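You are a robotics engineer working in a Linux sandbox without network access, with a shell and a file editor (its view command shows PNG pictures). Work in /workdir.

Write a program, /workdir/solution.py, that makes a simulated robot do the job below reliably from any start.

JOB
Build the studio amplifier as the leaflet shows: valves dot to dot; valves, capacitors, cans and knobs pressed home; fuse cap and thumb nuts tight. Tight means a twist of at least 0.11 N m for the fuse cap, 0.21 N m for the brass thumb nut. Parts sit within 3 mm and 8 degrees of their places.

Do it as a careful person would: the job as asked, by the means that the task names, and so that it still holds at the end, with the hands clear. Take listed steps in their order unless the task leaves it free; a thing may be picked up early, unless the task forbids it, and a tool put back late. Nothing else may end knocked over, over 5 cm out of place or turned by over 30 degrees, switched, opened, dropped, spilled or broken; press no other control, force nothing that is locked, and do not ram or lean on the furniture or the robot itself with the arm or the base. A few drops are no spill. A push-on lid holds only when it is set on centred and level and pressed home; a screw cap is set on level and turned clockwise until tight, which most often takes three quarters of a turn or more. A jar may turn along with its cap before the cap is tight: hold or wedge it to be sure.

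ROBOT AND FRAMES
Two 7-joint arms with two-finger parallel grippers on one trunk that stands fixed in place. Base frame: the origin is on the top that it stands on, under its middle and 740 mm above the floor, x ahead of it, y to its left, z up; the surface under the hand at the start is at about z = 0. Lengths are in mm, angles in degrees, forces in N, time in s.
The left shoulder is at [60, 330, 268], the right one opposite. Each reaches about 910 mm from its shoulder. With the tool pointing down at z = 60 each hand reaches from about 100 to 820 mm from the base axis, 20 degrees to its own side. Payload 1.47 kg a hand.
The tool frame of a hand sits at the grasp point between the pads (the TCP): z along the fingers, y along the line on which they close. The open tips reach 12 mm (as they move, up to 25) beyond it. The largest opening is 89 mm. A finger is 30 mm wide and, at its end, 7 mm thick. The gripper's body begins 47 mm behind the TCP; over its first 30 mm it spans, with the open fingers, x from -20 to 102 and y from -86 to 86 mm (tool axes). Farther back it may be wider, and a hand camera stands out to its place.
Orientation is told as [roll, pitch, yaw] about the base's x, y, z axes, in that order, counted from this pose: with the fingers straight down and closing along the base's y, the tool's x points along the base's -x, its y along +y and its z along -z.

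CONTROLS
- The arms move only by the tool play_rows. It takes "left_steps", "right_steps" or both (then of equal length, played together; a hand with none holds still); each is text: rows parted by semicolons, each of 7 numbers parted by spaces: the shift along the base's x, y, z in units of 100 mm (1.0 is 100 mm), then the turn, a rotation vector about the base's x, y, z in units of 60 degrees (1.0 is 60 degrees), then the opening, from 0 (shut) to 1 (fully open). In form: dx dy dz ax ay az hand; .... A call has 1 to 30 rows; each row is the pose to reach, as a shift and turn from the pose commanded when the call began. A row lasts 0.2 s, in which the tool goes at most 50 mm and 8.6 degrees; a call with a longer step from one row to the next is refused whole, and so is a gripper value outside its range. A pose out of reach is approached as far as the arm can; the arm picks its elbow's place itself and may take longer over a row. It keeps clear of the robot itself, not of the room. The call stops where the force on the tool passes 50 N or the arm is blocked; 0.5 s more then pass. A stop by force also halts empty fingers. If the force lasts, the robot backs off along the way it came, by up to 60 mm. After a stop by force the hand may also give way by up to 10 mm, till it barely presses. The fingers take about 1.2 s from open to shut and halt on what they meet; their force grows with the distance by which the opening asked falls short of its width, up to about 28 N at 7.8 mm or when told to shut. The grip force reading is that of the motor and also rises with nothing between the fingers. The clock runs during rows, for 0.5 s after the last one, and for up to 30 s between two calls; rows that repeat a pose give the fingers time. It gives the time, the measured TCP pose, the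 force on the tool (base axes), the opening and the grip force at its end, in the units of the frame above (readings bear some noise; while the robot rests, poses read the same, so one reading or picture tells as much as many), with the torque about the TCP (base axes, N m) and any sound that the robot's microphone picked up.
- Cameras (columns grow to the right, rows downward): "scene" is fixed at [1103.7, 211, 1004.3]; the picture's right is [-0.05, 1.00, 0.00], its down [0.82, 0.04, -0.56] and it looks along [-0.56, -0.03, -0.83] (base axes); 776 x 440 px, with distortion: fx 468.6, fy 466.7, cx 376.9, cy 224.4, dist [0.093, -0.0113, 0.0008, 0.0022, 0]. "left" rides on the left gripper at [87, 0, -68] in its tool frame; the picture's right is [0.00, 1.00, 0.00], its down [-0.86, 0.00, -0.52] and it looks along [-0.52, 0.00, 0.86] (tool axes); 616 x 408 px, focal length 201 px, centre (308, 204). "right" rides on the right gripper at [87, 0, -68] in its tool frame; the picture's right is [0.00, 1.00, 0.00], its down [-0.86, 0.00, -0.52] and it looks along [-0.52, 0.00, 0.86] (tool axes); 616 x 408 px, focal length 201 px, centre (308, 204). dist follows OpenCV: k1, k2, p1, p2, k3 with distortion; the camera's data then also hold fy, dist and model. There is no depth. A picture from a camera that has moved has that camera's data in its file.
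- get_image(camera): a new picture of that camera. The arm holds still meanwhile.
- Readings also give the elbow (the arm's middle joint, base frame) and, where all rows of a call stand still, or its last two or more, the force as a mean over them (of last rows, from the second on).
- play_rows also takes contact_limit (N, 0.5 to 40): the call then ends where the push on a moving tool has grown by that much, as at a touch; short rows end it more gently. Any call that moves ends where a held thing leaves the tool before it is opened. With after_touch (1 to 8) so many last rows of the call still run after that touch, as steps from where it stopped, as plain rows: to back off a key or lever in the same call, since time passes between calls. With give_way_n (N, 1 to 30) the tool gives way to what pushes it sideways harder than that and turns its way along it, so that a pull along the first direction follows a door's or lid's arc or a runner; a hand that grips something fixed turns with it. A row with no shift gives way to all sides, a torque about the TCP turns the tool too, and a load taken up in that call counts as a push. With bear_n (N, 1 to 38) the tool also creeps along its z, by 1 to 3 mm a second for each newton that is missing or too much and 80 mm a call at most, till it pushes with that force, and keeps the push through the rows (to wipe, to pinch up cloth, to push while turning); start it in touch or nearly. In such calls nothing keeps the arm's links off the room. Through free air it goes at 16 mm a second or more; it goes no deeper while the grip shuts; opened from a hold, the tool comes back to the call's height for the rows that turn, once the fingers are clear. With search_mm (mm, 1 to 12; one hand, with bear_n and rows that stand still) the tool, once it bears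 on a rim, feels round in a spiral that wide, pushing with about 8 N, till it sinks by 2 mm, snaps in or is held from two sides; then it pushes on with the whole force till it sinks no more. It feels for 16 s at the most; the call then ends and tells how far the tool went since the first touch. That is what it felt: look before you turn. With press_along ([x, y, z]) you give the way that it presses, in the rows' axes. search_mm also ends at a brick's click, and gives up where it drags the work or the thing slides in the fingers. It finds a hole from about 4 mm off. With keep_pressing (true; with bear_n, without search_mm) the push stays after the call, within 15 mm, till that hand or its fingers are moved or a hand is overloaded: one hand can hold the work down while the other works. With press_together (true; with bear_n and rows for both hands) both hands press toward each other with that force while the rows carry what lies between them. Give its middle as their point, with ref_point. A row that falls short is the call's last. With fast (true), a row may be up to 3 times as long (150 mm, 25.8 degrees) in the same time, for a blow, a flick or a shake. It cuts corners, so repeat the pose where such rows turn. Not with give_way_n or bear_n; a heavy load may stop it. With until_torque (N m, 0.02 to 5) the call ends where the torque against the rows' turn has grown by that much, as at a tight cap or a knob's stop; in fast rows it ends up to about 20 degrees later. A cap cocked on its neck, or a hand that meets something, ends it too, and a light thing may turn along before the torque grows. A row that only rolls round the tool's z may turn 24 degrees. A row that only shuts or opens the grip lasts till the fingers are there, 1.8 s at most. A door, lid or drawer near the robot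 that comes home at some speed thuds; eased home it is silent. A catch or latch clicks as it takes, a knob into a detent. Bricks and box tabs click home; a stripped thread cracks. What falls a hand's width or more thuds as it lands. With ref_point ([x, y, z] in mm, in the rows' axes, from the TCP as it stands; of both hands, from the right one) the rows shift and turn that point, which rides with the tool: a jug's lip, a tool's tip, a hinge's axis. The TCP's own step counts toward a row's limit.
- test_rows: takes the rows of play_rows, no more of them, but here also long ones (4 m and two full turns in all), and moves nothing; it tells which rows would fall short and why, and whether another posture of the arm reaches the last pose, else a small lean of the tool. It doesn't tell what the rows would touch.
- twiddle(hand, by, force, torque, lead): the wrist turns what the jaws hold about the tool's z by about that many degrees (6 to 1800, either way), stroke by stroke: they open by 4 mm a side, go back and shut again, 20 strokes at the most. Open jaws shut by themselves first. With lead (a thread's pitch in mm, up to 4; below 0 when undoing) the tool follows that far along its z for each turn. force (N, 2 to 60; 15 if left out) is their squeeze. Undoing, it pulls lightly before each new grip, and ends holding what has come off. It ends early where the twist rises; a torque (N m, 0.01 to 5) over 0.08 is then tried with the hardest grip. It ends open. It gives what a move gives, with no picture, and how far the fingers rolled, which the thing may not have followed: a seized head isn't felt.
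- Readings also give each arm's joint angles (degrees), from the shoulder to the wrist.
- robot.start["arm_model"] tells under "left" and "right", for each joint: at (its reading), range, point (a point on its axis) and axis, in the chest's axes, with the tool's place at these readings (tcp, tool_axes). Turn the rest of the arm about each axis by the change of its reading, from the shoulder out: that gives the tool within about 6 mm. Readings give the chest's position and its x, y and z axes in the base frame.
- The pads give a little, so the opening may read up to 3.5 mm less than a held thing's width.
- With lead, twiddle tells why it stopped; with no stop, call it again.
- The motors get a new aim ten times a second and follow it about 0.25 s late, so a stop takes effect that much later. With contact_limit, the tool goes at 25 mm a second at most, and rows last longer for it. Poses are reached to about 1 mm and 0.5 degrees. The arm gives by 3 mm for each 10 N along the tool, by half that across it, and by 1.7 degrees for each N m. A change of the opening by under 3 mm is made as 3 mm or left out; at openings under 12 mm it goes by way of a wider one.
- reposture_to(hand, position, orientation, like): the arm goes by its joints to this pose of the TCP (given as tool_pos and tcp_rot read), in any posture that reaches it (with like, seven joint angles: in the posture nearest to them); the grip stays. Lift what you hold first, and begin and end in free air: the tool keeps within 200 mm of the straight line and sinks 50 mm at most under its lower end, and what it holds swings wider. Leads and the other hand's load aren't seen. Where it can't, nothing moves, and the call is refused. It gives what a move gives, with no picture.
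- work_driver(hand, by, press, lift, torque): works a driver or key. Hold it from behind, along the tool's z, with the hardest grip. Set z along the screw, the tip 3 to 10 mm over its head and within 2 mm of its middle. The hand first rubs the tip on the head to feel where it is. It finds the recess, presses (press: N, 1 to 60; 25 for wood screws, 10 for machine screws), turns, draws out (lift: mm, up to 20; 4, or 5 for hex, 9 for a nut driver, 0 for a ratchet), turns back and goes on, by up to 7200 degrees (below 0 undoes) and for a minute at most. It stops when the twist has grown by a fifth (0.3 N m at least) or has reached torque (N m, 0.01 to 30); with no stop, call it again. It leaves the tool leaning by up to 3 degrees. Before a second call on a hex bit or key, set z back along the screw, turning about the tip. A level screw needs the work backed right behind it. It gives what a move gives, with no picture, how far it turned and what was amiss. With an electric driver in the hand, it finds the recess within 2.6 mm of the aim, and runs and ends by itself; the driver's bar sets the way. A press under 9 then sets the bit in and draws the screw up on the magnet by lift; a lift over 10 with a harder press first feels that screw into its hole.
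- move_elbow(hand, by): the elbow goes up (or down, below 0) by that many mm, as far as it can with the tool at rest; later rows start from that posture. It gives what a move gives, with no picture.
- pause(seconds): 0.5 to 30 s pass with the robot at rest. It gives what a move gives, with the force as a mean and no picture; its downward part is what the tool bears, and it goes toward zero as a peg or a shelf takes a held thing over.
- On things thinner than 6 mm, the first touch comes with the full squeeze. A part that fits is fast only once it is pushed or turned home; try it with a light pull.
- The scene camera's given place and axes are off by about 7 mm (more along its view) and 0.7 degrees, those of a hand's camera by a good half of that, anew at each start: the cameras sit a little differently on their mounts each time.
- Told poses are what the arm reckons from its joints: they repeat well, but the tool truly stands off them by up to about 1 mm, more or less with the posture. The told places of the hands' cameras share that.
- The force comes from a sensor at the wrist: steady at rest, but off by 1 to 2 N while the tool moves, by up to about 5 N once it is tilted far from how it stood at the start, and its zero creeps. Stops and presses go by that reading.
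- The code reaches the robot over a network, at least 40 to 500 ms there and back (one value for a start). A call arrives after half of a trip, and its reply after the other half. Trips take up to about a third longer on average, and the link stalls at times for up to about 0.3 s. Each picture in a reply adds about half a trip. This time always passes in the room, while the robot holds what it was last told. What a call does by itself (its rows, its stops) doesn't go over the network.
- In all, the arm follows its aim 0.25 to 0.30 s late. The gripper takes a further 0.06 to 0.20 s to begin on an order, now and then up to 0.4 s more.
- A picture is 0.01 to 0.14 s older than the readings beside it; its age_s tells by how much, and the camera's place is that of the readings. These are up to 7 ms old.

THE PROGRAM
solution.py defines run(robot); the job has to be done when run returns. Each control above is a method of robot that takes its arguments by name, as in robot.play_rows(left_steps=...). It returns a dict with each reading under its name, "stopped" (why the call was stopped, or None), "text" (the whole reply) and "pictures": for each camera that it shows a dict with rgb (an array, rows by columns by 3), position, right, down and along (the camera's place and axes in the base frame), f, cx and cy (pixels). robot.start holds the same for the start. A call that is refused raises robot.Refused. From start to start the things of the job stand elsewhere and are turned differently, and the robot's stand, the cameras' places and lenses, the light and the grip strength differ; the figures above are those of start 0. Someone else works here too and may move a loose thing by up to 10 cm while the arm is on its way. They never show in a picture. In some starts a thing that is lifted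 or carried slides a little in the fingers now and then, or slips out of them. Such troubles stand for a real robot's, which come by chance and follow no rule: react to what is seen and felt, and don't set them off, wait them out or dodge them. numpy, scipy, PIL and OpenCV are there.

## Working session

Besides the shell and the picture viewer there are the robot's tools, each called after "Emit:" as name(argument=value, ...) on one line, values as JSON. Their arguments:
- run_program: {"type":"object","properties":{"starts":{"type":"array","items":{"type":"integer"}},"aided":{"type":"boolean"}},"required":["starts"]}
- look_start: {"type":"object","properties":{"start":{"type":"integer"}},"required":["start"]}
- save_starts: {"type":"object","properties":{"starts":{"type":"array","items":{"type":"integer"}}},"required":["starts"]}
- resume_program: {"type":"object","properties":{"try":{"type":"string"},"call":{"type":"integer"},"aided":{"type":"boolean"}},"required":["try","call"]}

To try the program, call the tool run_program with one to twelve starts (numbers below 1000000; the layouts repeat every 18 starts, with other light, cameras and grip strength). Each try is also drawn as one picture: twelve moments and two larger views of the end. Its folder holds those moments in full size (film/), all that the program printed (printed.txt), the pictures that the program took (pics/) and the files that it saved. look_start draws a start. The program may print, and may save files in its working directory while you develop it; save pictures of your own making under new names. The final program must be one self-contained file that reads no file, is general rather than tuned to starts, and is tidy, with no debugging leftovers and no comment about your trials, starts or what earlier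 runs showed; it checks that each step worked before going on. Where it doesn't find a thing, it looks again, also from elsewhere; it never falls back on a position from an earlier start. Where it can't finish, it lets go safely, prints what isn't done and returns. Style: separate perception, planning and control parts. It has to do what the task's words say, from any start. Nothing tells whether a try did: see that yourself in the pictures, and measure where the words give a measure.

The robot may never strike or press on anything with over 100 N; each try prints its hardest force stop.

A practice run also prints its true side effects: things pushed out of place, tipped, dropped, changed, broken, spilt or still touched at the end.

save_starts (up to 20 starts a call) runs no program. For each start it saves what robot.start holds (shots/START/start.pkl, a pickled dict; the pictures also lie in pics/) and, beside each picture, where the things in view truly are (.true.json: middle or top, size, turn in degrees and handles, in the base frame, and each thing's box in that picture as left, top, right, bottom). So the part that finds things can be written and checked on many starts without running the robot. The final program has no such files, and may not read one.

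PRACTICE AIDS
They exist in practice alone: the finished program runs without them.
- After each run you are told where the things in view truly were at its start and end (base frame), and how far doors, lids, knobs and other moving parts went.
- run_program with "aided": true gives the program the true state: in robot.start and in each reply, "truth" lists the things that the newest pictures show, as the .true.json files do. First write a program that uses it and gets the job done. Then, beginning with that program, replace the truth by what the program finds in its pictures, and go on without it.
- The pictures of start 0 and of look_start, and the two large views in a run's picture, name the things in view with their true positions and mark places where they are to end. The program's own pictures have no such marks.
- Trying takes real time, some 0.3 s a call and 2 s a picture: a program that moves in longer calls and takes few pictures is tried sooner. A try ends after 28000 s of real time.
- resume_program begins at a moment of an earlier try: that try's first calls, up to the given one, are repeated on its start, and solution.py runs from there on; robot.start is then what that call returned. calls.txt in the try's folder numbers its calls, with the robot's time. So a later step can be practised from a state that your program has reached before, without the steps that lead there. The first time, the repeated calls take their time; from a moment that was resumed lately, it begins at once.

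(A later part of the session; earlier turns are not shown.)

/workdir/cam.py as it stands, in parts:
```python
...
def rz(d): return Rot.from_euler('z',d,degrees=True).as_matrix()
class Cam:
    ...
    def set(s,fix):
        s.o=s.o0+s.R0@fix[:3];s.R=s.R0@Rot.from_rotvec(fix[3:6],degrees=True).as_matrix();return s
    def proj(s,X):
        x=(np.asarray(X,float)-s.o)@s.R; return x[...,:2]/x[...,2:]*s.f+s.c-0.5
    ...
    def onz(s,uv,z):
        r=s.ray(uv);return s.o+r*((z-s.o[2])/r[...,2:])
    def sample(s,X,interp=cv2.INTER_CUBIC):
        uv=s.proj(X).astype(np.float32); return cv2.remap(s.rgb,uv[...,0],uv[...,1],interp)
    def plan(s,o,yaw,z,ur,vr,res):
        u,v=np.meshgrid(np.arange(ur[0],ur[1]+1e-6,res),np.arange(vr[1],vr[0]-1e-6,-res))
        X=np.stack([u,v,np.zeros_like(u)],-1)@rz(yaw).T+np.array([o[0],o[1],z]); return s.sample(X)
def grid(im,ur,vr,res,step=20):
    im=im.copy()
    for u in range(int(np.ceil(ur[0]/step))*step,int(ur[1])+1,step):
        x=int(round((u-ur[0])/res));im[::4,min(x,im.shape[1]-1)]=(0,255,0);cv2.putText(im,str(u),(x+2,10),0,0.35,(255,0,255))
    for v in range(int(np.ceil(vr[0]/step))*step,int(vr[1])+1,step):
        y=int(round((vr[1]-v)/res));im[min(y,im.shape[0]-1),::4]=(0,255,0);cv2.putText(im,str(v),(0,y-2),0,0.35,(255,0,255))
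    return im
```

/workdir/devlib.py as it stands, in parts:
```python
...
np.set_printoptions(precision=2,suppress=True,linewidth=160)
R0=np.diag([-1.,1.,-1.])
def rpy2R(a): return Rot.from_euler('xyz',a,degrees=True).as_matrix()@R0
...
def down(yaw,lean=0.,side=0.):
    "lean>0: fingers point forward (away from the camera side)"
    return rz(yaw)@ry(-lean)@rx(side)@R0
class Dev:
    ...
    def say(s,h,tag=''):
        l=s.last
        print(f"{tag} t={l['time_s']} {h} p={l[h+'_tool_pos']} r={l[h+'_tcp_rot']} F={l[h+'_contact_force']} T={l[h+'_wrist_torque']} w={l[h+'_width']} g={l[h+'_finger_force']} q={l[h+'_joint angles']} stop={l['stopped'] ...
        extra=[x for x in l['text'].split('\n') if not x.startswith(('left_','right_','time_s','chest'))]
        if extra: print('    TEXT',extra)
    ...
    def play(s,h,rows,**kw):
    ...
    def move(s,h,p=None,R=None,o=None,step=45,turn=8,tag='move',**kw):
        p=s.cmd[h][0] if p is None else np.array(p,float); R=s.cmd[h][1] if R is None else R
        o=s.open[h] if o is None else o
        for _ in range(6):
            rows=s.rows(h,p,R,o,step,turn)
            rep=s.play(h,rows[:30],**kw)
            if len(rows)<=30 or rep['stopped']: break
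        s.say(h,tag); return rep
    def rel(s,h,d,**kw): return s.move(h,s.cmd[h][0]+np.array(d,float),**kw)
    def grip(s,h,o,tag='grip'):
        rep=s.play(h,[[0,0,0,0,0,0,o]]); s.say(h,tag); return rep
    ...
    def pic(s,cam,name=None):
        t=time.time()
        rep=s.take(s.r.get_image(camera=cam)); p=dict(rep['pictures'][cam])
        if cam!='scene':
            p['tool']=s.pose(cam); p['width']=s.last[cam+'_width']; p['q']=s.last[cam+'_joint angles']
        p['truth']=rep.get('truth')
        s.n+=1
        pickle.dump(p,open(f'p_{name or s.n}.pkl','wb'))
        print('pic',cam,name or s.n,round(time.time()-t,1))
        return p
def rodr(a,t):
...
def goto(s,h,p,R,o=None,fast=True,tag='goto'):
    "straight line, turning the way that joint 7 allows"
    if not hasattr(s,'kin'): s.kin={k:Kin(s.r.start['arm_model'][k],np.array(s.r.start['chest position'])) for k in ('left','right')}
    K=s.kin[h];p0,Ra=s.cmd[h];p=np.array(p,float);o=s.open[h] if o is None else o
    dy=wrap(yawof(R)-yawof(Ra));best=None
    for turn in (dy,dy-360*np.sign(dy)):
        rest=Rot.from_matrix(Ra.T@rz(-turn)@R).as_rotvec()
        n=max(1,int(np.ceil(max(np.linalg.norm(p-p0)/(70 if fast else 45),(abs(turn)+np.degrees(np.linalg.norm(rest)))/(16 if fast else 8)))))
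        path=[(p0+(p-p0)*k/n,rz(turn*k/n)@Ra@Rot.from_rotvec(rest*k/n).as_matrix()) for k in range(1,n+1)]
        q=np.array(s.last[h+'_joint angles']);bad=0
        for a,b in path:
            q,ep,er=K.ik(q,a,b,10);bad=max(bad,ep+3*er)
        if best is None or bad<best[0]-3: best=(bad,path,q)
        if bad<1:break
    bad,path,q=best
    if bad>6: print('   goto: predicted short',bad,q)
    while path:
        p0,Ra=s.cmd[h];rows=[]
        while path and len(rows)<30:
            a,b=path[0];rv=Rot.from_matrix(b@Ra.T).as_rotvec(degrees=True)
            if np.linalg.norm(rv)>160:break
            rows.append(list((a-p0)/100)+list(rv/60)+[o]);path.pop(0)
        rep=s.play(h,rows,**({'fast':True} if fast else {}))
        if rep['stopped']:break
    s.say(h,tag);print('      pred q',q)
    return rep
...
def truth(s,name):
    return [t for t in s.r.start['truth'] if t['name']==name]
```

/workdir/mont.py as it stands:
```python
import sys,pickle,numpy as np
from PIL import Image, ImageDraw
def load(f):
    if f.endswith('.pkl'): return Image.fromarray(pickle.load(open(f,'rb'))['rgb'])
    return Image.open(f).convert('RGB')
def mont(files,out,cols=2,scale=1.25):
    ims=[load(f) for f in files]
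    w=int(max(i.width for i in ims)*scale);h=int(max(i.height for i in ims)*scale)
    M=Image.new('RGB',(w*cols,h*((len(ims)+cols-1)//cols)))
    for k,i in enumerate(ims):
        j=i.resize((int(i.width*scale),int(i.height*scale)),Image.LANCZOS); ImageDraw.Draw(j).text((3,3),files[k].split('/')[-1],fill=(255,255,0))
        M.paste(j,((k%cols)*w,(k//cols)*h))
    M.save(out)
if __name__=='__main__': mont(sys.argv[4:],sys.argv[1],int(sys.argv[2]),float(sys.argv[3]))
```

View /workdir/v/a.png

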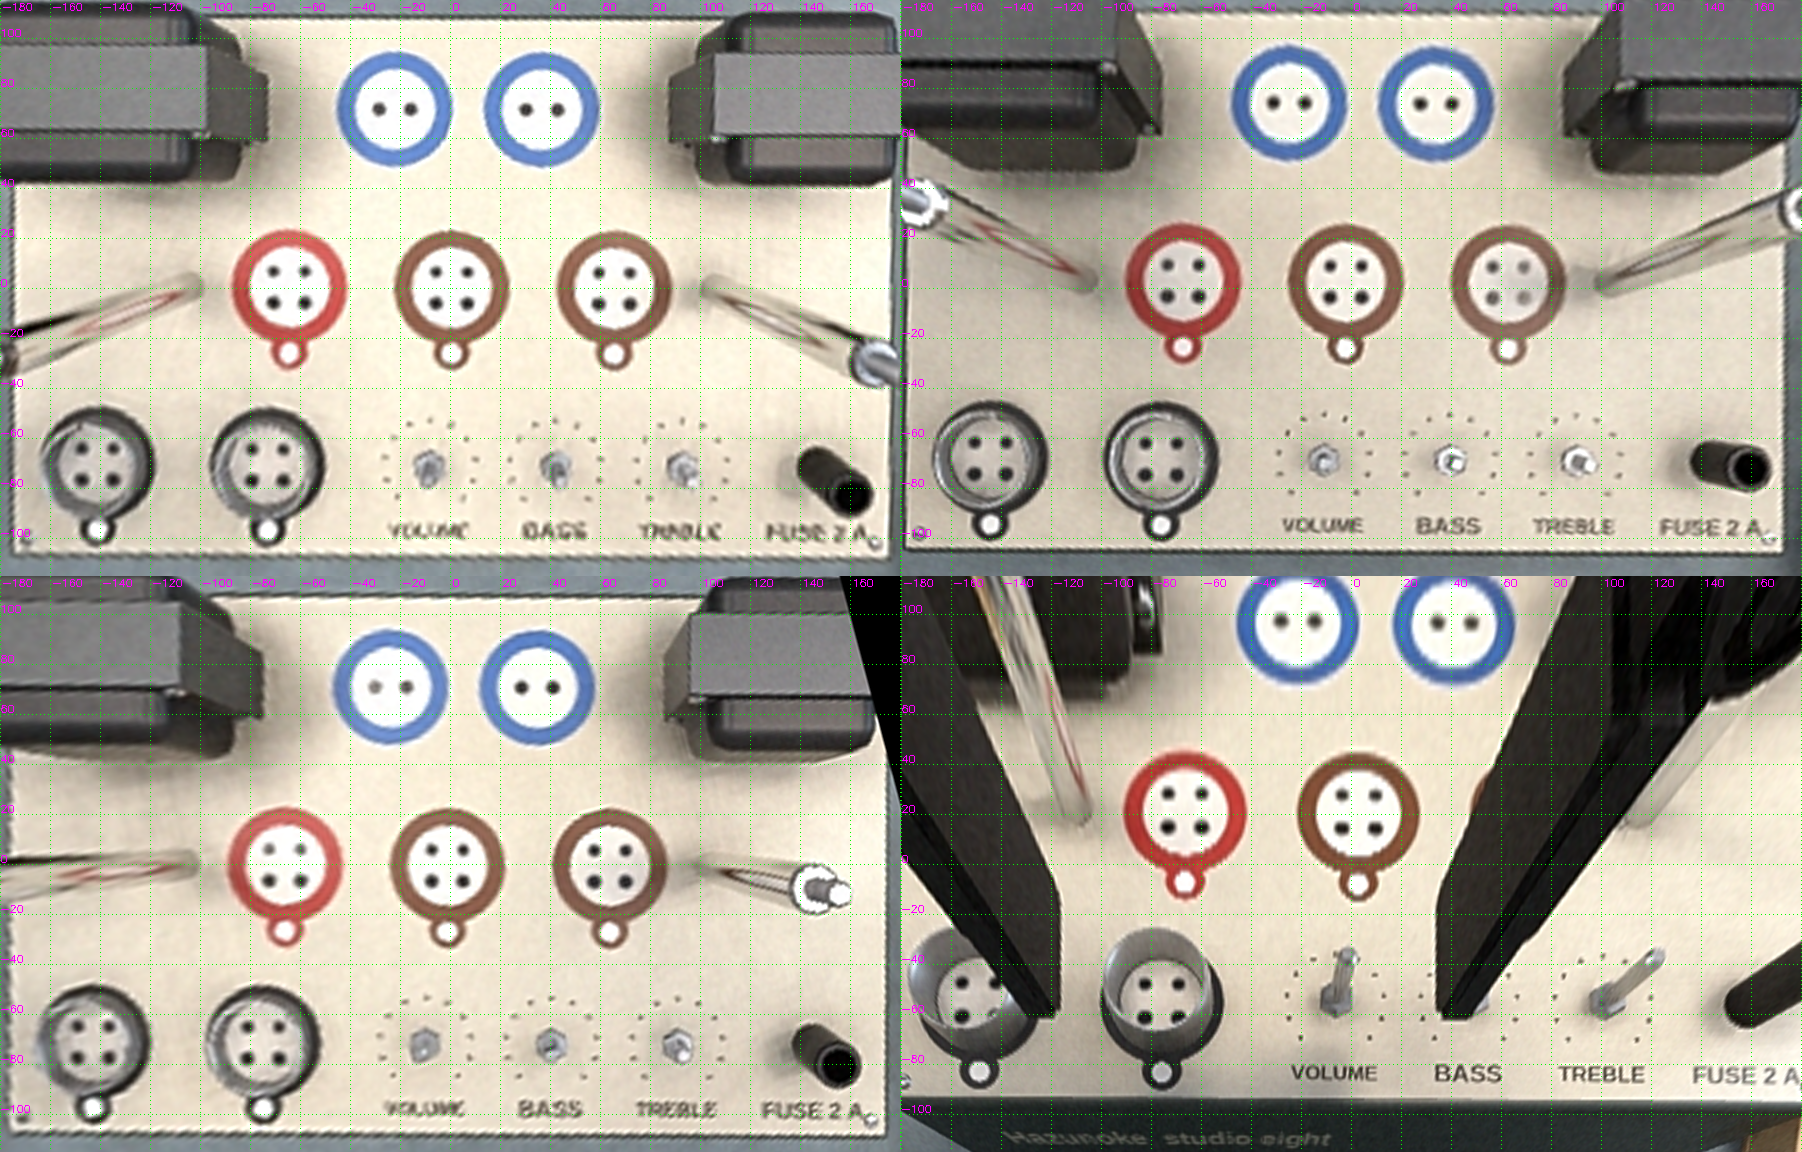

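```bash
cd /workdir; cat > ba.py <<'E'
from cam import *
RINGS={'r':(-62,0),'o1':(0,0),'o2':(62,0),'c1':(-23,68),'c2':(34,68),'d1':(-136,-68),'d2':(-70,-68)}
res=0.5
def tmpl(name):
    r=np.arange(-34,34.01,res/4)[:-1]; n=int(68/res)+1
    g=(np.arange(n*4)-(n*4-1)/2)*res/4
    u,v=np.meshgrid(g,-g); d=np.hypot(u,v); im=np.full(u.shape,0.8)
    im[d<22]=0.3; im[d<16.3]=0.9
    if name[0]=='c':
        for a in(-6,6): im[np.hypot(u-a,v)<2.3]=0.2
    else:
        im[np.hypot(u,v+25.3)<6.8]=0.3; im[np.hypot(u,v+25.3)<3.8]=0.9
        for a in(-6,6):
            for b in (-6,6): im[np.hypot(u-a,v-b)<2.3]=0.2
    im=cv2.GaussianBlur(cv2.resize(im.astype(np.float32),(n,n),interpolation=cv2.INTER_AREA),(0,0),1.5)
    u,v=np.meshgrid((np.arange(n)-n//2)*res,-(np.arange(n)-n//2)*res)
    m=(np.hypot(u,v)<25)|((np.hypot(u,v+25.3)<9)&(name[0]!='c'))
    if name[0]=='d': m=(np.hypot(u,v+25.3)<9)|(np.hypot(u,v)<11)
    return im,m.astype(np.float32)
TM={k:tmpl(k) for k in RINGS}
def find(c,o,yaw,z,name,uv,S=8):
    t,m=TM[name]
    im=c.plan(o,yaw,z,(uv[0]-34-S,uv[0]+34+S),(uv[1]-34-S,uv[1]+34+S),res).astype(np.float32).min(2)
    s=cv2.matchTemplate(im,t,cv2.TM_CCOEFF_NORMED,mask=m); s[~np.isfinite(s)]=0
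    y,x=np.unravel_index(s.argmax(),s.shape)
    if min(x,y)==0 or max(x,y)==s.shape[0]-1: return None
    dx=0.5*(s[y,x-1]-s[y,x+1])/(s[y,x-1]-2*s[y,x]+s[y,x+1]);dy=0.5*(s[y-1,x]-s[y+1,x])/(s[y-1,x]-2*s[y,x]+s[y+1,x])
    p=np.array([uv[0]-S+(x+dx)*res,uv[1]+S-(y+dy)*res,0])
    return s[y,x],c.proj(rz(yaw)@p+np.array([o[0],o[1],z]))
if __name__=='__main__':
    groups=[];names=list(RINGS)
    for st in (0,2,11):
        for h in 'rl':
            groups.append((st,h,[Cam(f) for f in sorted(glob.glob(f'runs/004_start{st}/p_{h}[cf]*.pkl'))]))
    x=np.r_[50,np.array(list(RINGS.values())).ravel(),np.zeros(6*len(groups)),np.zeros(3*len(groups))]
    def unpack(x): return x[0],x[1:15].reshape(7,2),x[15:15+6*len(groups)].reshape(-1,6),x[15+6*len(groups):].reshape(-1,3)
    for it in range(3):
        z,U,F,D=unpack(x);obs=[]
        for g,(st,h,cs) in enumerate(groups):
            for c in cs:
                c.set(F[g])
                for k,n in enumerate(names):
                    r=find(c,(400+D[g,0],138+D[g,1]),45+D[g,2],z,n,U[k])
                    if r and r[0]>0.82: obs.append((g,c,k,r[1],r[0]))
        def f(x):
            z,U,F,D=unpack(x);out=[]
            for g,(st,h,cs) in enumerate(groups):
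                for c in cs:c.set(F[g])
            for g,c,k,uv,s in obs:
                X=rz(45+D[g,2])@np.r_[U[k],0]+np.array([400+D[g,0],138+D[g,1],z]); out+=list((c.proj(X)-uv)/0.3)
            return np.r_[out,(F/np.array([3,3,3,.4,.4,.4])).ravel(),(D/np.array([1,1,.2])).ravel(),U[1]/.01,(U[0,1]-U[2,1])/.01]
        r=least_squares(f,x,loss='soft_l1');x=r.x
        e=r.fun[:2*len(obs)]*.3;print(len(obs),'rms px',e.std(),np.median(abs(e)))
    z,U,F,D=unpack(x);print(z,dict(zip(names,U.round(2).tolist())));print(F);print(D)
    pickle.dump({(st,h):(F[g],D[g]) for g,(st,h,_) in enumerate(groups)},open('fix004.pkl','wb'))
    for g,(st,h,cs) in enumerate(groups[:4]):
        for c in cs:
            c.set(F[g]);d=[c.onz(uv,z)-(rz(45+D[g,2])@np.r_[U[k],0]+np.array([400+D[g,0],138+D[g,1],z])) for gg,cc,k,uv,s in obs if cc is c]
            if d: print(st,h,len(d),np.mean(d,0)[:2],np.std(d,0)[:2])
E
time python3 ba.py
```

```text
314 rms px 0.17407805391103237 0.07973478403923195
318 rms px 0.17002976512429196 0.07226237534160873
319 rms px 0.16992035741020742 0.07184478895479174
51.43080233474166 {'r': [-62.02, -0.01], 'o1': [-0.0, 0.0], 'o2': [62.0, -0.01], 'c1': [-22.0, 67.94], 'c2': [34.07, 67.92], 'd1': [-135.07, -67.8], 'd2': [-70.03, -67.78]}
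[[-1.2   0.29  2.8  -0.01 -0.02 -0.3 ]
 [-0.22 -1.34  0.98 -0.17 -0.23 -0.05]
 [ 1.41 -0.74 -4.01 -0.09 -0.05  0.16]
 [ 0.09  2.1   3.58  0.13 -0.05 -0.18]
 [-2.94 -1.55 -6.74  0.21 -0.12 -0.22]
 [-3.09 -1.19  5.26 -0.17  0.11  0.29]]
[[-1.59  0.35  0.03]
 [-1.51  0.47  0.  ]
 [ 0.02  0.74  0.05]
 [ 0.5  -0.59 -0.04]
 [-0.53 -1.11 -0.  ]
 [-0.99 -1.32  0.04]]
0 r 7 [-0.4   0.03] [0.11 0.19]
0 r 7 [ 0.13 -0.08] [0.05 0.06]
0 r 7 [ 0.16 -0.04] [0.05 0.11]
0 r 7 [-0.11  0.04] [0.11 0.07]
0 r 7 [0.17 0.03] [0.07 0.07]
0 r 4 [-0.06 -0.19] [0.09 0.17]
0 r 6 [-0.13  0.02] [0.05 0.06]
0 r 6 [-0.01  0.05] [0.04 0.07]
0 r 6 [0.02 0.13] [0.04 0.04]
0 r 5 [-0.05  0.02] [0.07 0.04]
0 r 6 [ 0.3  -0.25] [0.11 0.09]
0 r 5 [-0.15  0.35] [0.11 0.15]
0 r 1 [-0.05 -0.15] [0. 0.]
0 l 7 [0.02 0.02] [0.02 0.03]
0 l 7 [0.02 0.06] [0.05 0.02]
0 l 7 [ 0.02 -0.13] [0.04 0.06]
0 l 7 [-0.04  0.01] [0.04 0.06]
0 l 7 [-0.09  0.07] [0.04 0.1 ]
2 r 7 [0.04 0.01] [0.08 0.06]
2 r 7 [0.19 0.06] [0.07 0.06]
2 r 7 [-0.2   0.22] [0.15 0.08]
2 r 7 [-0.25  0.  ] [0.14 0.07]
2 r 7 [-0.2 -0.1] [0.15 0.07]
2 r 4 [-0.16 -1.02] [0.09 0.18]
2 r 5 [-0.25  0.45] [0.04 0.14]
2 r 6 [ 0.06 -0.21] [0.07 0.1 ]
2 r 5 [ 0.22 -0.23] [0.14 0.22]
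2 r 5 [0.24 0.05] [0.15 0.08]
2 r 6 [-0.03  0.16] [0.08 0.14]
2 r 4 [0.08 0.17] [0.12 0.25]
2 r 1 [ 0.25 -0.15] [0. 0.]
2 l 7 [-0.12 -1.  ] [0.13 0.17]
2 l 6 [-0.16  0.5 ] [0.07 0.03]
2 l 7 [0.3  0.14] [0.13 0.1 ]
2 l 7 [-0.35 -0.61] [0.04 0.16]
2 l 7 [0.45 0.62] [0.08 0.13]
real	0m22.668s
user	0m25.225s
sys	0m0.142s
```

```bash
cd /workdir; cat >> cam.py <<'E'
def side(c,X0,w,zr,res):
    "picture laid on the upright plane through X0 that faces the camera"
    d=np.array(X0[:2])-c.o[:2];d/=np.linalg.norm(d);e=np.array([d[1],-d[0],0])
    a,z=np.meshgrid(np.arange(-w,w+1e-6,res),np.arange(zr[1],zr[0]-1e-6,-res))
    X=np.array([X0[0],X0[1],0])+a[...,None]*e+z[...,None]*np.array([0,0,1.]); return c.sample(X)
def hcat(ims):
    H=max(i.shape[0] for i in ims); return np.hstack([np.pad(i,((0,H-i.shape[0]),(0,3),(0,0))) for i in ims])
def vcat(ims):
    W=max(i.shape[1] for i in ims); return np.vstack([np.pad(i,((0,3),(0,W-i.shape[1]),(0,0))) for i in ims])
def save(im,f='v/a.png'): Image.fromarray(im).save(f)
E
python3 -c "
from cam import *
FX=pickle.load(open('fix004.pkl','rb'));F,D=FX[(0,'r')];o=(400+D[0],138+D[1]);yaw=45+D[2]
def C(u,v,z=0): return rz(yaw)@np.array([u,v,z])+np.r_[o,0]
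cam=lambda n:Cam('runs/004_start0/p_%s.pkl'%n,F)
r1=[grid(side(cam(n),C(u,-68),25,(40,100),.15),(-25,25),(40,100),.15,5) for n,u in (('rf9',140),('rf10',140),('rf11',-8),('rf10',41),('rf9',89))]
r2=[grid(side(cam(n),C(u,-68),30,(40,80),.15),(-30,30),(40,80),.15,5) for n,u in (('rf12',-135),('rf11',-70))]
r2+=[grid(side(cam(n),C(u,0),15,(150,195),.15),(-15,15),(150,195),.15,5) for n,u in (('rc4',-102),('rc3',102),('rc0',-102),('rc2',102))]
st=np.median([cam(n).plan(o,yaw,51.4,(-40,180),(-110,-40),.15) for n in ('rf9','rf10','rf11','rc4','rc6','rc7','rc8','rc3','rc2')],0).astype(np.uint8)
save(vcat([hcat(r1),hcat(r2),grid(st,(-40,180),(-110,-40),.15,10)]))
"
```

```text
(no output)
```

View /workdir/v/a.png

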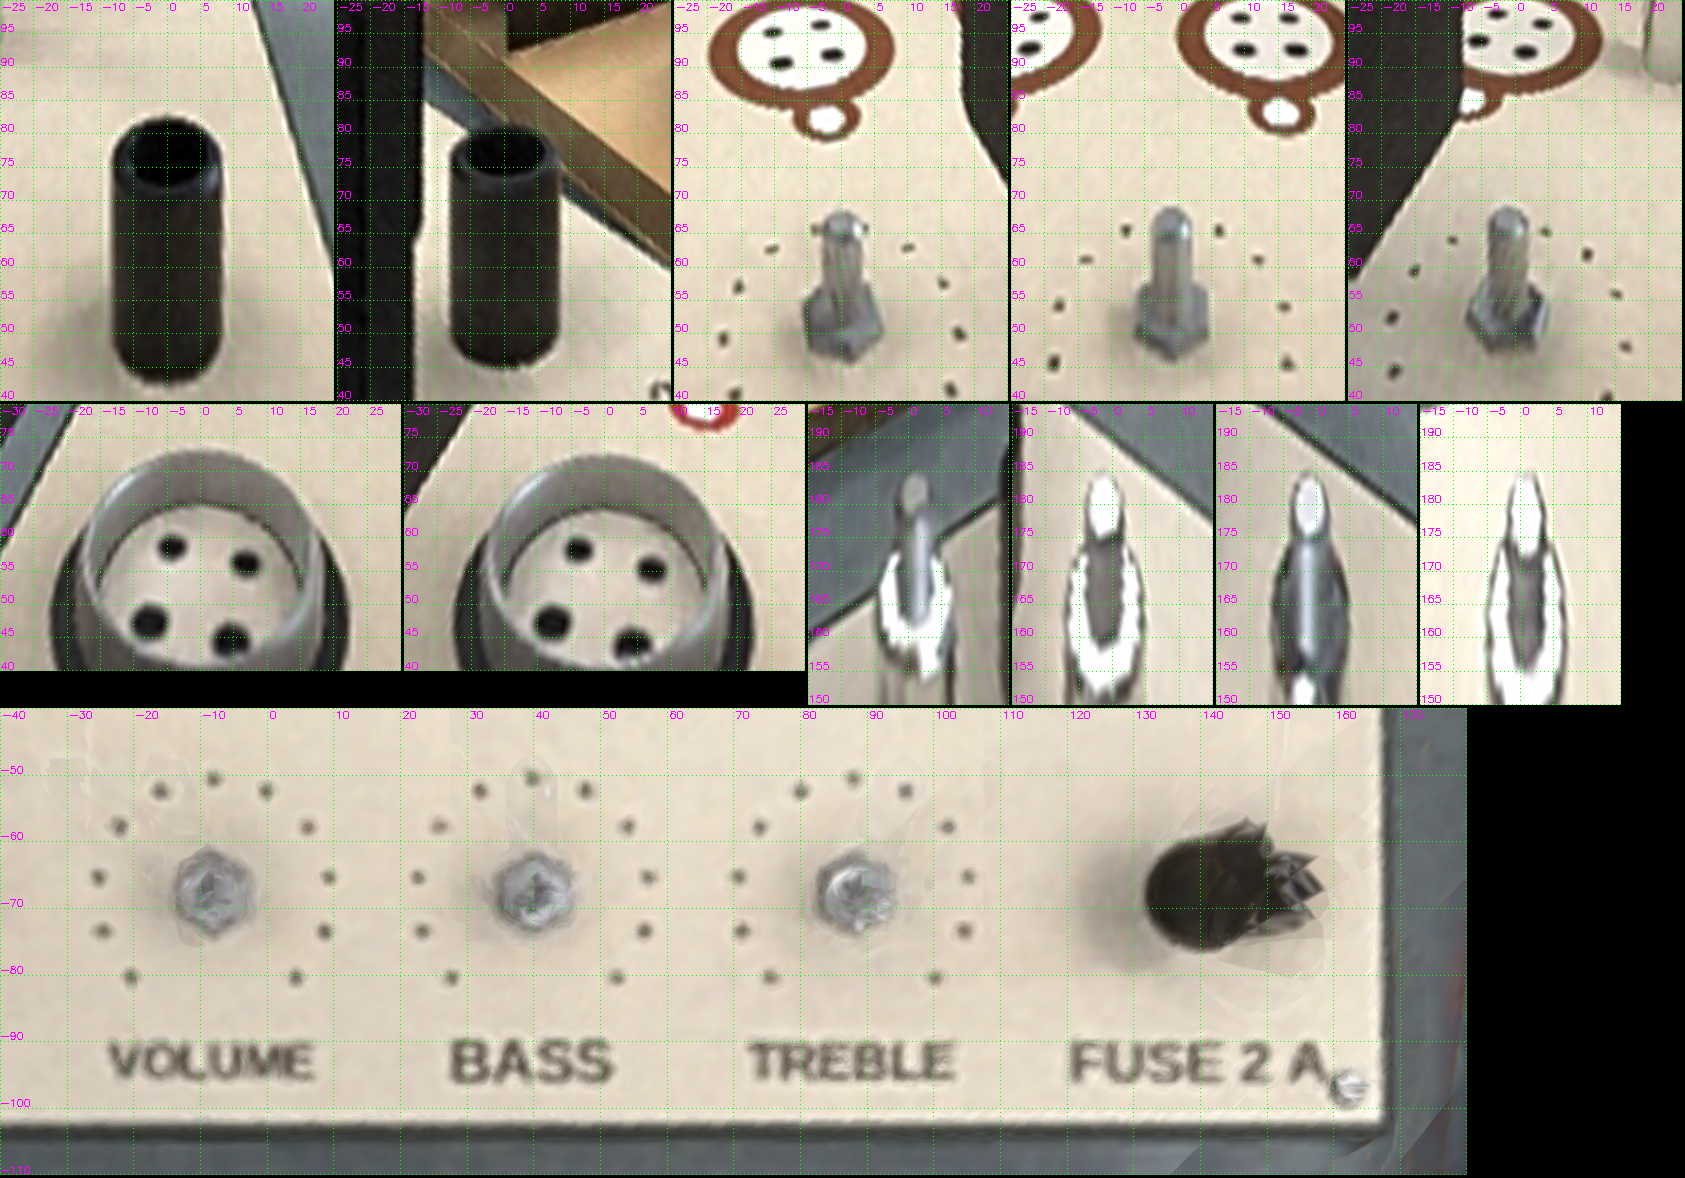

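```bash
cd /workdir; python3 - <<'E'
s=open('devlib.py').read()
s=s.replace("R0=np.diag","LOG=open('log.txt','w',buffering=1)\nimport builtins\ndef print(*a): builtins.print(*a,file=LOG)\nR0=np.diag",1)
s=s.replace("""if not x.startswith(('left_','right_','time_s','chest'))]""","""if not x.startswith(('left_','right_','time_s','chest')) and 'joints allow' not in x]""")
s=s.replace("""print(f"{tag} t={l['time_s']} {h} p={l[h+'_tool_pos']} r={l[h+'_tcp_rot']} F={l[h+'_contact_force']} T={l[h+'_wrist_torque']} w={l[h+'_width']} g={l[h+'_finger_force']} q={l[h+'_joint angles']} stop={l['stopped']}")""",
"""print(f"{tag} t={l['time_s']} {h[0]} p={l[h+'_tool_pos']} r={l[h+'_tcp_rot']} F={l[h+'_contact_force']} T={l[h+'_wrist_torque']} w={l[h+'_width']} g={l[h+'_finger_force']}".replace(', ',' ')+(f" q={np.round(l[h+'_joint angles']).astype(int)}" if tag in('goto','repo') else ''))""")
s=s.replace(";print('      pred q',q)","")
s=s.replace("        print('pic',cam,name or s.n,round(time.time()-t,1))\n","")
s+='''
def tipz(w): return 55*np.sqrt(1-((w-18)/110)**2)-30.04
def bear(s,h,f,n=3,tag='bear',**kw):
    rep=s.play(h,[[0,0,0,0,0,0,s.open[h]]]*n,bear_n=f,**kw); s.say(h,tag); return rep
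Dev.bear=bear
def tr(s,name,cam='scene'):
    rep=s.r.get_image(camera=cam)
    print('   TRUTH',[(t['centre'],t['yaw'],t['tilt'],t['foot_top_z']) for t in rep['truth'] if name in t['name']])
Dev.tr=tr
'''
open('devlib.py','w').write(s)
E
cat > exp.py <<'E'
def run(robot):
    d=Dev(robot)
    cy=45.02;o=np.array([398.45,138.4,0]);off=np.array([-1.5,0.4,0])
    def C(u,v,z): return o+rz(cy)@np.array([u,v,z])
    h='left'
    kn=sorted(truth(d,'fluted knob'),key=lambda t:t['centre'][0]);ty=kn[0]['yaw']
    d.goto('right',(330,-250,330),down(0))
    for i,(u,err) in enumerate(((-8,0),(40,2.5))):
        k=np.array(kn[i]['centre'])+off
        d.goto(h,np.r_[k[:2],230],down(ty+90),o=0.55)
        d.goto(h,np.r_[k[:2],100],down(ty+90)); d.pic(h,f'k{i}a')
        d.move(h,np.r_[k[:2],47]); d.pic(h,f'k{i}b')
        d.grip(h,0); d.pic(h,f'k{i}c')
        d.rel(h,(0,0,50)); d.pic(h,f'k{i}d'); d.tr('knob',h)
        d.goto(h,C(120,-110,130),down(cy+90))
        d.goto(h,C(u+err,-68,105),down(cy+90)); d.pic(h,f'k{i}e'); d.tr('knob',h)
        d.move(h,C(u+err,-68,70),contact_limit=3,step=2,tag='touch')
        d.pic(h,f'k{i}f'); d.tr('knob',h)
        if i==0:
            for f in (5,10,15,20,25,30): d.bear(h,f,8,tag=f'bear{f}')
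        else: d.bear(h,25,search_mm=4)
        d.pic(h,f'k{i}g'); d.tr('knob',h)
        d.rel(h,(0,0,4),contact_limit=6,step=1,tag='pull')
        d.grip(h,0.5); d.rel(h,(0,0,60));d.pic(h,f'k{i}h'); d.tr('knob',h)
    d.goto(h,C(-45,-75,110),down(cy+90),o=0)
    d.move(h,C(-40,-90,70),contact_limit=2,step=2,tag='plate');d.bear(h,2,8);d.bear(h,10,8)
    d.rel(h,(0,0,60))
    d.goto(h,C(0,-160,130),down(cy+90));d.move(h,C(0,-160,35));d.move(h,C(0,-160,15),contact_limit=2,step=2,tag='table');d.bear(h,2,8);d.bear(h,10,8)
    d.rel(h,(0,0,100))
E
cat devlib.py exp.py > solution.py
```

```text
(no output)
```

Emit:
run_program(starts=[0], aided=true)

```text
start 0: the program ran to its end; ended at 80 s after 68 calls; force stops 0; side effects: none; picture: runs/005_start0/film.png
truly, at the start (base frame, mm): amplifier chassis middle [400.0, 138.0, 92.0], turned 45.0 degrees; cartridge fuse middle [774.0, 350.0, 24.0], turned 37.0 degrees; valve guard middle [615.0, 420.0, 31.0], turned 37.0 degrees; can capacitor middle [251.0, -193.0, 50.0], turned 42.0 degrees; can capacitor middle [155.0, -146.0, 50.0], turned 42.0 degrees; driver valve middle [318.0, -242.0, 40.0], turned -63.0 degrees; driver valve middle [366.0, -188.0, 40.0], turned 150.0 degrees; rectifier valve middle [92.0, 63.0, 54.0], turned 133.0 degrees; output valve middle [222.0, -85.0, 65.0], turned 42.0 degrees; output valve middle [73.0, -85.0, 65.0], turned 42.0 degrees; fluted knob middle [677.0, 189.0, 29.0], turned 37.0 degrees; fluted knob middle [725.0, 225.0, 29.0], turned 37.0 degrees; fluted knob middle [772.0, 261.0, 29.0], turned 37.0 degrees; shield can middle [613.0, 323.0, 57.0], turned 37.0 degrees; shield can middle [693.0, 383.0, 57.0], turned 37.0 degrees; fuse cap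 middle [820.0, 298.0, 33.0], turned 37.0 degrees
truly, at the end (base frame, mm): amplifier chassis middle [400.0, 138.0, 92.0], turned 45.0 degrees; cartridge fuse middle [774.0, 350.0, 24.0], turned 37.0 degrees; valve guard middle [615.0, 420.0, 31.0], turned 37.0 degrees; can capacitor middle [251.0, -193.0, 50.0], turned 42.0 degrees; can capacitor middle [155.0, -146.0, 50.0], turned 42.0 degrees; driver valve middle [318.0, -242.0, 40.0], turned -63.0 degrees; driver valve middle [366.0, -188.0, 40.0], turned 150.0 degrees; rectifier valve middle [92.0, 63.0, 54.0], turned 133.0 degrees; output valve middle [222.0, -85.0, 65.0], turned 42.0 degrees; output valve middle [73.0, -85.0, 65.0], turned 42.0 degrees; fluted knob middle [442.0, 84.0, 62.0], turned 46.0 degrees; fluted knob middle [476.0, 118.0, 62.0], turned 45.0 degrees; fluted knob middle [772.0, 261.0, 29.0], turned 37.0 degrees; shield can middle [613.0, 323.0, 57.0], turned 37.0 degrees; shield can middle [693.0, 383.0, 57.0], turned 37.0 degrees; fuse cap middle [820.0, 298.0, 33.0], turned 37.0 degrees
```

```bash
cd /workdir; cat runs/005_start0/log.txt
```

```text
goto t=2.0 r p=[330.2 -249.5 329.9] r=[0.0 0.0 0.0] F=[0.2 -0.1 -0.3] T=[0.02 0.03 0.0] w=88.8 g=0.1 q=[  41  -41  -17  133  -11   86 -151]
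goto t=6.3 l p=[675.2 189.5 229.7] r=[-0.1 0.0 126.8] F=[-0.2 -0.3 -0.1] T=[0.05 -0.03 0.0] w=48.9 g=0.0 q=[-24  50  66  69 -45  87 -19]
goto t=7.5 l p=[674.7 189.1 99.3] r=[-0.1 0.0 127.0] F=[-0.1 -0.2 0.4] T=[0.03 -0.03 -0.01] w=48.9 g=0.1 q=[-27  58  63  81 -52  72 -13]
move t=8.6 l p=[675.4 189.4 47.2] r=[-0.1 0.1 127.1] F=[0.1 0.0 0.4] T=[0.0 0.0 0.0] w=48.9 g=0.1
grip t=10.1 l p=[675.0 189.3 46.7] r=[-0.1 0.1 127.1] F=[0.1 0.0 0.1] T=[0.0 0.02 0.0] w=26.1 g=27.8
move t=11.2 l p=[674.9 189.2 96.6] r=[-0.1 0.0 127.0] F=[-0.3 0.3 0.0] T=[-0.04 -0.03 0.0] w=26.1 g=28.3
   TRUTH [([676.0, 188.0, 79.0], 37.0, 0, [70.0, 88.0]), ([725.0, 225.0, 29.0], 37.0, 0, [20.0, 38.0]), ([772.0, 261.0, 29.0], 37.0, 0, [20.0, 38.0])]
goto t=13.2 l p=[561.6 145.3 130.5] r=[-0.1 0.1 135.1] F=[-0.1 0.2 0.1] T=[-0.03 -0.01 0.0] w=26.1 g=27.5 q=[-39  44  73 107 -47  66   6]
goto t=14.2 l p=[440.6 85.2 104.9] r=[-0.1 0.0 135.2] F=[-0.1 0.1 -0.1] T=[0.0 -0.01 0.0] w=26.1 g=28.1 q=[-43  37  82 127 -46  56  21]
   TRUTH [([441.0, 84.0, 87.0], 45.0, 0, [78.0, 96.0]), ([725.0, 225.0, 29.0], 37.0, 0, [20.0, 38.0]), ([772.0, 261.0, 29.0], 37.0, 0, [20.0, 38.0])]
touch t=16.7 l p=[441.3 84.3 91.2] r=[-0.1 0.0 135.1] F=[-0.2 0.0 0.3] T=[0.01 0.0 0.01] w=26.1 g=28.0
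    TEXT ["stopped in row 9 (left hand): the force on the tool changed by as much as was asked; the commanded pose now lies on the row's line, as far along as the tool got"]
   TRUTH [([442.0, 84.0, 73.0], 45.0, 0, [64.0, 82.0]), ([725.0, 225.0, 29.0], 37.0, 0, [20.0, 38.0]), ([772.0, 261.0, 29.0], 37.0, 0, [20.0, 38.0])]
bear5 t=19.1 l p=[441.4 84.3 91.2] r=[-0.1 0.0 135.1] F=[-1.8 1.8 5.5] T=[0.07 0.06 0.01] w=26.1 g=27.5
bear10 t=21.3 l p=[441.4 84.2 91.2] r=[-0.2 -0.1 135.1] F=[-3.4 3.6 10.6] T=[0.12 0.12 0.01] w=26.1 g=27.3
bear15 t=23.6 l p=[441.5 84.1 91.0] r=[-0.2 -0.1 135.1] F=[-4.3 4.5 13.2] T=[0.14 0.13 0.01] w=26.1 g=28.2
bear20 t=25.8 l p=[442.3 83.8 85.6] r=[-0.3 0.0 135.1] F=[-7.1 7.3 19.9] T=[0.13 0.11 0.01] w=26.1 g=28.3
bear25 t=28.0 l p=[443.1 83.0 75.1] r=[-0.1 0.0 135.1] F=[-5.8 6.2 24.4] T=[0.11 0.24 -0.02] w=26.1 g=28.3
    TEXT ['heard: snap']
bear30 t=30.2 l p=[443.1 83.0 75.1] r=[-0.1 0.0 135.1] F=[-7.4 8.3 29.8] T=[0.12 0.33 -0.01] w=26.1 g=28.3
   TRUTH [([442.0, 84.0, 62.0], 46.0, 0, [53.0, 71.0]), ([725.0, 225.0, 29.0], 37.0, 0, [20.0, 38.0]), ([772.0, 261.0, 29.0], 37.0, 0, [20.0, 38.0])]
pull t=31.8 l p=[443.1 83.0 75.1] r=[0.0 0.0 135.1] F=[-4.9 5.4 22.3] T=[0.12 0.27 -0.01] w=26.1 g=28.0
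grip t=34.2 l p=[442.1 83.2 75.2] r=[0.0 0.0 135.1] F=[-0.1 0.0 0.2] T=[0.0 -0.02 0.01] w=44.7 g=0.0
move t=35.2 l p=[441.4 84.7 126.5] r=[-0.1 0.2 135.2] F=[0.2 0.1 0.3] T=[0.0 0.02 0.01] w=44.7 g=0.1
   TRUTH [([442.0, 84.0, 62.0], 46.0, 0, [53.0, 71.0]), ([725.0, 225.0, 29.0], 37.0, 0, [20.0, 38.0]), ([772.0, 261.0, 29.0], 37.0, 0, [20.0, 38.0])]
goto t=37.1 l p=[722.6 224.8 229.1] r=[0.4 -0.1 126.8] F=[-0.1 -0.9 0.1] T=[0.1 -0.03 0.01] w=48.9 g=0.0 q=[-14  58  62  46 -48  94 -28]
goto t=38.1 l p=[722.9 225.7 101.3] r=[0.1 -0.2 127.0] F=[-0.1 0.0 0.5] T=[0.03 0.0 0.0] w=48.9 g=0.0 q=[-22  64  60  64 -53  78 -22]
move t=39.2 l p=[723.0 225.6 46.1] r=[0.1 -0.2 127.0] F=[-0.1 -0.1 0.3] T=[0.02 -0.01 0.0] w=48.9 g=0.0
grip t=40.9 l p=[722.8 225.6 46.1] r=[0.1 -0.2 126.9] F=[-0.1 -0.1 0.5] T=[0.03 -0.02 0.01] w=26.1 g=27.9
move t=42.0 l p=[722.6 224.9 96.7] r=[0.1 -0.2 126.9] F=[-0.3 -0.4 -0.3] T=[0.05 -0.05 0.01] w=26.1 g=27.7
   TRUTH [([442.0, 84.0, 62.0], 46.0, 0, [53.0, 71.0]), ([724.0, 224.0, 79.0], 37.0, 0, [70.0, 88.0]), ([772.0, 261.0, 29.0], 37.0, 0, [20.0, 38.0])]
goto t=44.2 l p=[561.6 145.4 129.3] r=[-0.1 -0.3 134.7] F=[-0.2 0.0 0.2] T=[0.01 -0.03 0.0] w=26.1 g=27.9 q=[-39  45  73 107 -47  67   6]
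goto t=45.4 l p=[476.2 120.3 104.4] r=[0.0 -0.3 134.7] F=[-0.2 0.0 0.2] T=[0.0 -0.03 0.0] w=26.1 g=27.8 q=[-46  40  80 124 -48  59  15]
   TRUTH [([442.0, 84.0, 62.0], 46.0, 0, [53.0, 71.0]), ([477.0, 119.0, 87.0], 45.0, 0, [78.0, 96.0]), ([772.0, 261.0, 29.0], 37.0, 0, [20.0, 38.0])]
touch t=47.8 l p=[477.0 119.9 92.4] r=[-0.1 -0.3 134.7] F=[-0.3 0.3 0.6] T=[0.01 -0.04 0.0] w=26.1 g=27.8
    TEXT ["stopped in row 9 (left hand): the force on the tool changed by as much as was asked; the commanded pose now lies on the row's line, as far along as the tool got"]
   TRUTH [([442.0, 84.0, 62.0], 46.0, 0, [53.0, 71.0]), ([478.0, 119.0, 75.0], 45.0, 0, [66.0, 84.0]), ([772.0, 261.0, 29.0], 37.0, 0, [20.0, 38.0])]
bear t=52.5 l p=[475.5 118.8 78.8] r=[0.2 0.3 134.6] F=[-0.1 -1.4 1.3] T=[-0.01 -0.05 0.0] w=26.1 g=27.7
    TEXT ['the left tool went since the first touch: [-1.8, -1.0, -13.7]', 'heard: snap', 'stopped in row 3 (left hand): it sank and bears again, or is held from two sides; the commanded pose is now the measured one']
   TRUTH [([442.0, 84.0, 62.0], 46.0, 0, [53.0, 71.0]), ([476.0, 118.0, 62.0], 45.0, 0, [53.0, 71.0]), ([772.0, 261.0, 29.0], 37.0, 0, [20.0, 38.0])]
pull t=54.1 l p=[475.5 118.8 78.8] r=[0.2 0.3 134.6] F=[-0.3 -0.7 0.2] T=[0.01 -0.06 0.0] w=26.1 g=27.7
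    TEXT ["stopped in row 4 (left hand): the force on the tool changed by as much as was asked; the commanded pose now lies on the row's line, as far along as the tool got"]
grip t=55.5 l p=[475.8 119.3 78.7] r=[0.2 0.3 134.6] F=[0.9 1.0 0.0] T=[0.08 -0.03 -0.01] w=43.5 g=0.1
move t=56.6 l p=[475.1 118.6 138.9] r=[0.4 0.3 134.5] F=[0.1 -0.1 0.1] T=[0.02 0.01 0.0] w=44.1 g=0.1
   TRUTH [([442.0, 84.0, 62.0], 46.0, 0, [53.0, 71.0]), ([476.0, 118.0, 62.0], 45.0, 0, [53.0, 71.0]), ([772.0, 261.0, 29.0], 37.0, 0, [20.0, 38.0])]
goto t=59.2 l p=[418.3 53.7 109.8] r=[0.3 -0.3 135.1] F=[0.1 -0.3 0.2] T=[0.05 0.02 0.0] w=0.0 g=21.8 q=[-39  36  82 127 -44  56  24]
plate t=64.1 l p=[432.0 46.8 74.3] r=[0.3 -0.3 135.1] F=[-0.1 0.0 0.6] T=[0.01 -0.04 0.0] w=0.0 g=21.8
    TEXT ["stopped in row 22 (left hand): the force on the tool changed by as much as was asked; the commanded pose now lies on the row's line, as far along as the tool got"]
bear t=66.3 l p=[431.8 46.7 74.3] r=[0.3 -0.2 135.1] F=[-0.8 0.7 3.0] T=[0.03 -0.02 0.01] w=0.0 g=22.3
bear t=68.6 l p=[431.7 46.7 74.2] r=[0.1 -0.1 135.1] F=[-3.4 3.9 10.8] T=[0.07 -0.02 0.03] w=0.0 g=21.9
move t=69.6 l p=[430.8 47.2 130.4] r=[0.2 -0.1 135.1] F=[0.0 -0.1 0.3] T=[0.02 0.0 0.0] w=0.0 g=22.7
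goto t=70.6 l p=[511.3 25.4 125.9] r=[0.2 -0.1 135.0] F=[0.0 -0.4 0.1] T=[0.03 -0.01 -0.02] w=0.0 g=22.1 q=[-22  43  69 105 -45  65  18]
move t=71.8 l p=[511.0 26.1 34.7] r=[0.1 0.0 135.0] F=[-0.3 -0.4 0.5] T=[0.05 -0.05 0.01] w=0.0 g=21.9
table t=73.9 l p=[511.6 26.2 24.3] r=[0.0 0.0 135.1] F=[-0.4 0.0 1.0] T=[0.02 0.0 0.01] w=0.0 g=22.0
    TEXT ["stopped in row 8 (left hand): the force on the tool changed by as much as was asked; the commanded pose now lies on the row's line, as far along as the tool got"]
bear t=76.1 l p=[511.6 26.2 24.3] r=[0.0 0.0 135.1] F=[-0.8 0.3 3.0] T=[0.07 -0.01 0.01] w=0.0 g=22.1
bear t=78.3 l p=[511.6 26.2 24.3] r=[-0.1 0.0 135.1] F=[-3.9 3.8 11.3] T=[0.14 0.08 0.01] w=0.0 g=22.3
move t=79.6 l p=[511.9 26.2 119.4] r=[0.0 0.1 135.1] F=[-0.3 -0.1 0.5] T=[0.03 -0.06 0.01] w=0.0 g=22.0
```

```bash
cd /workdir; python3 mont.py v/a.png 3 1.0 runs/005_start0/p_k0{a,b,c,d,e,h}.pkl
```

```text
(no output)
```

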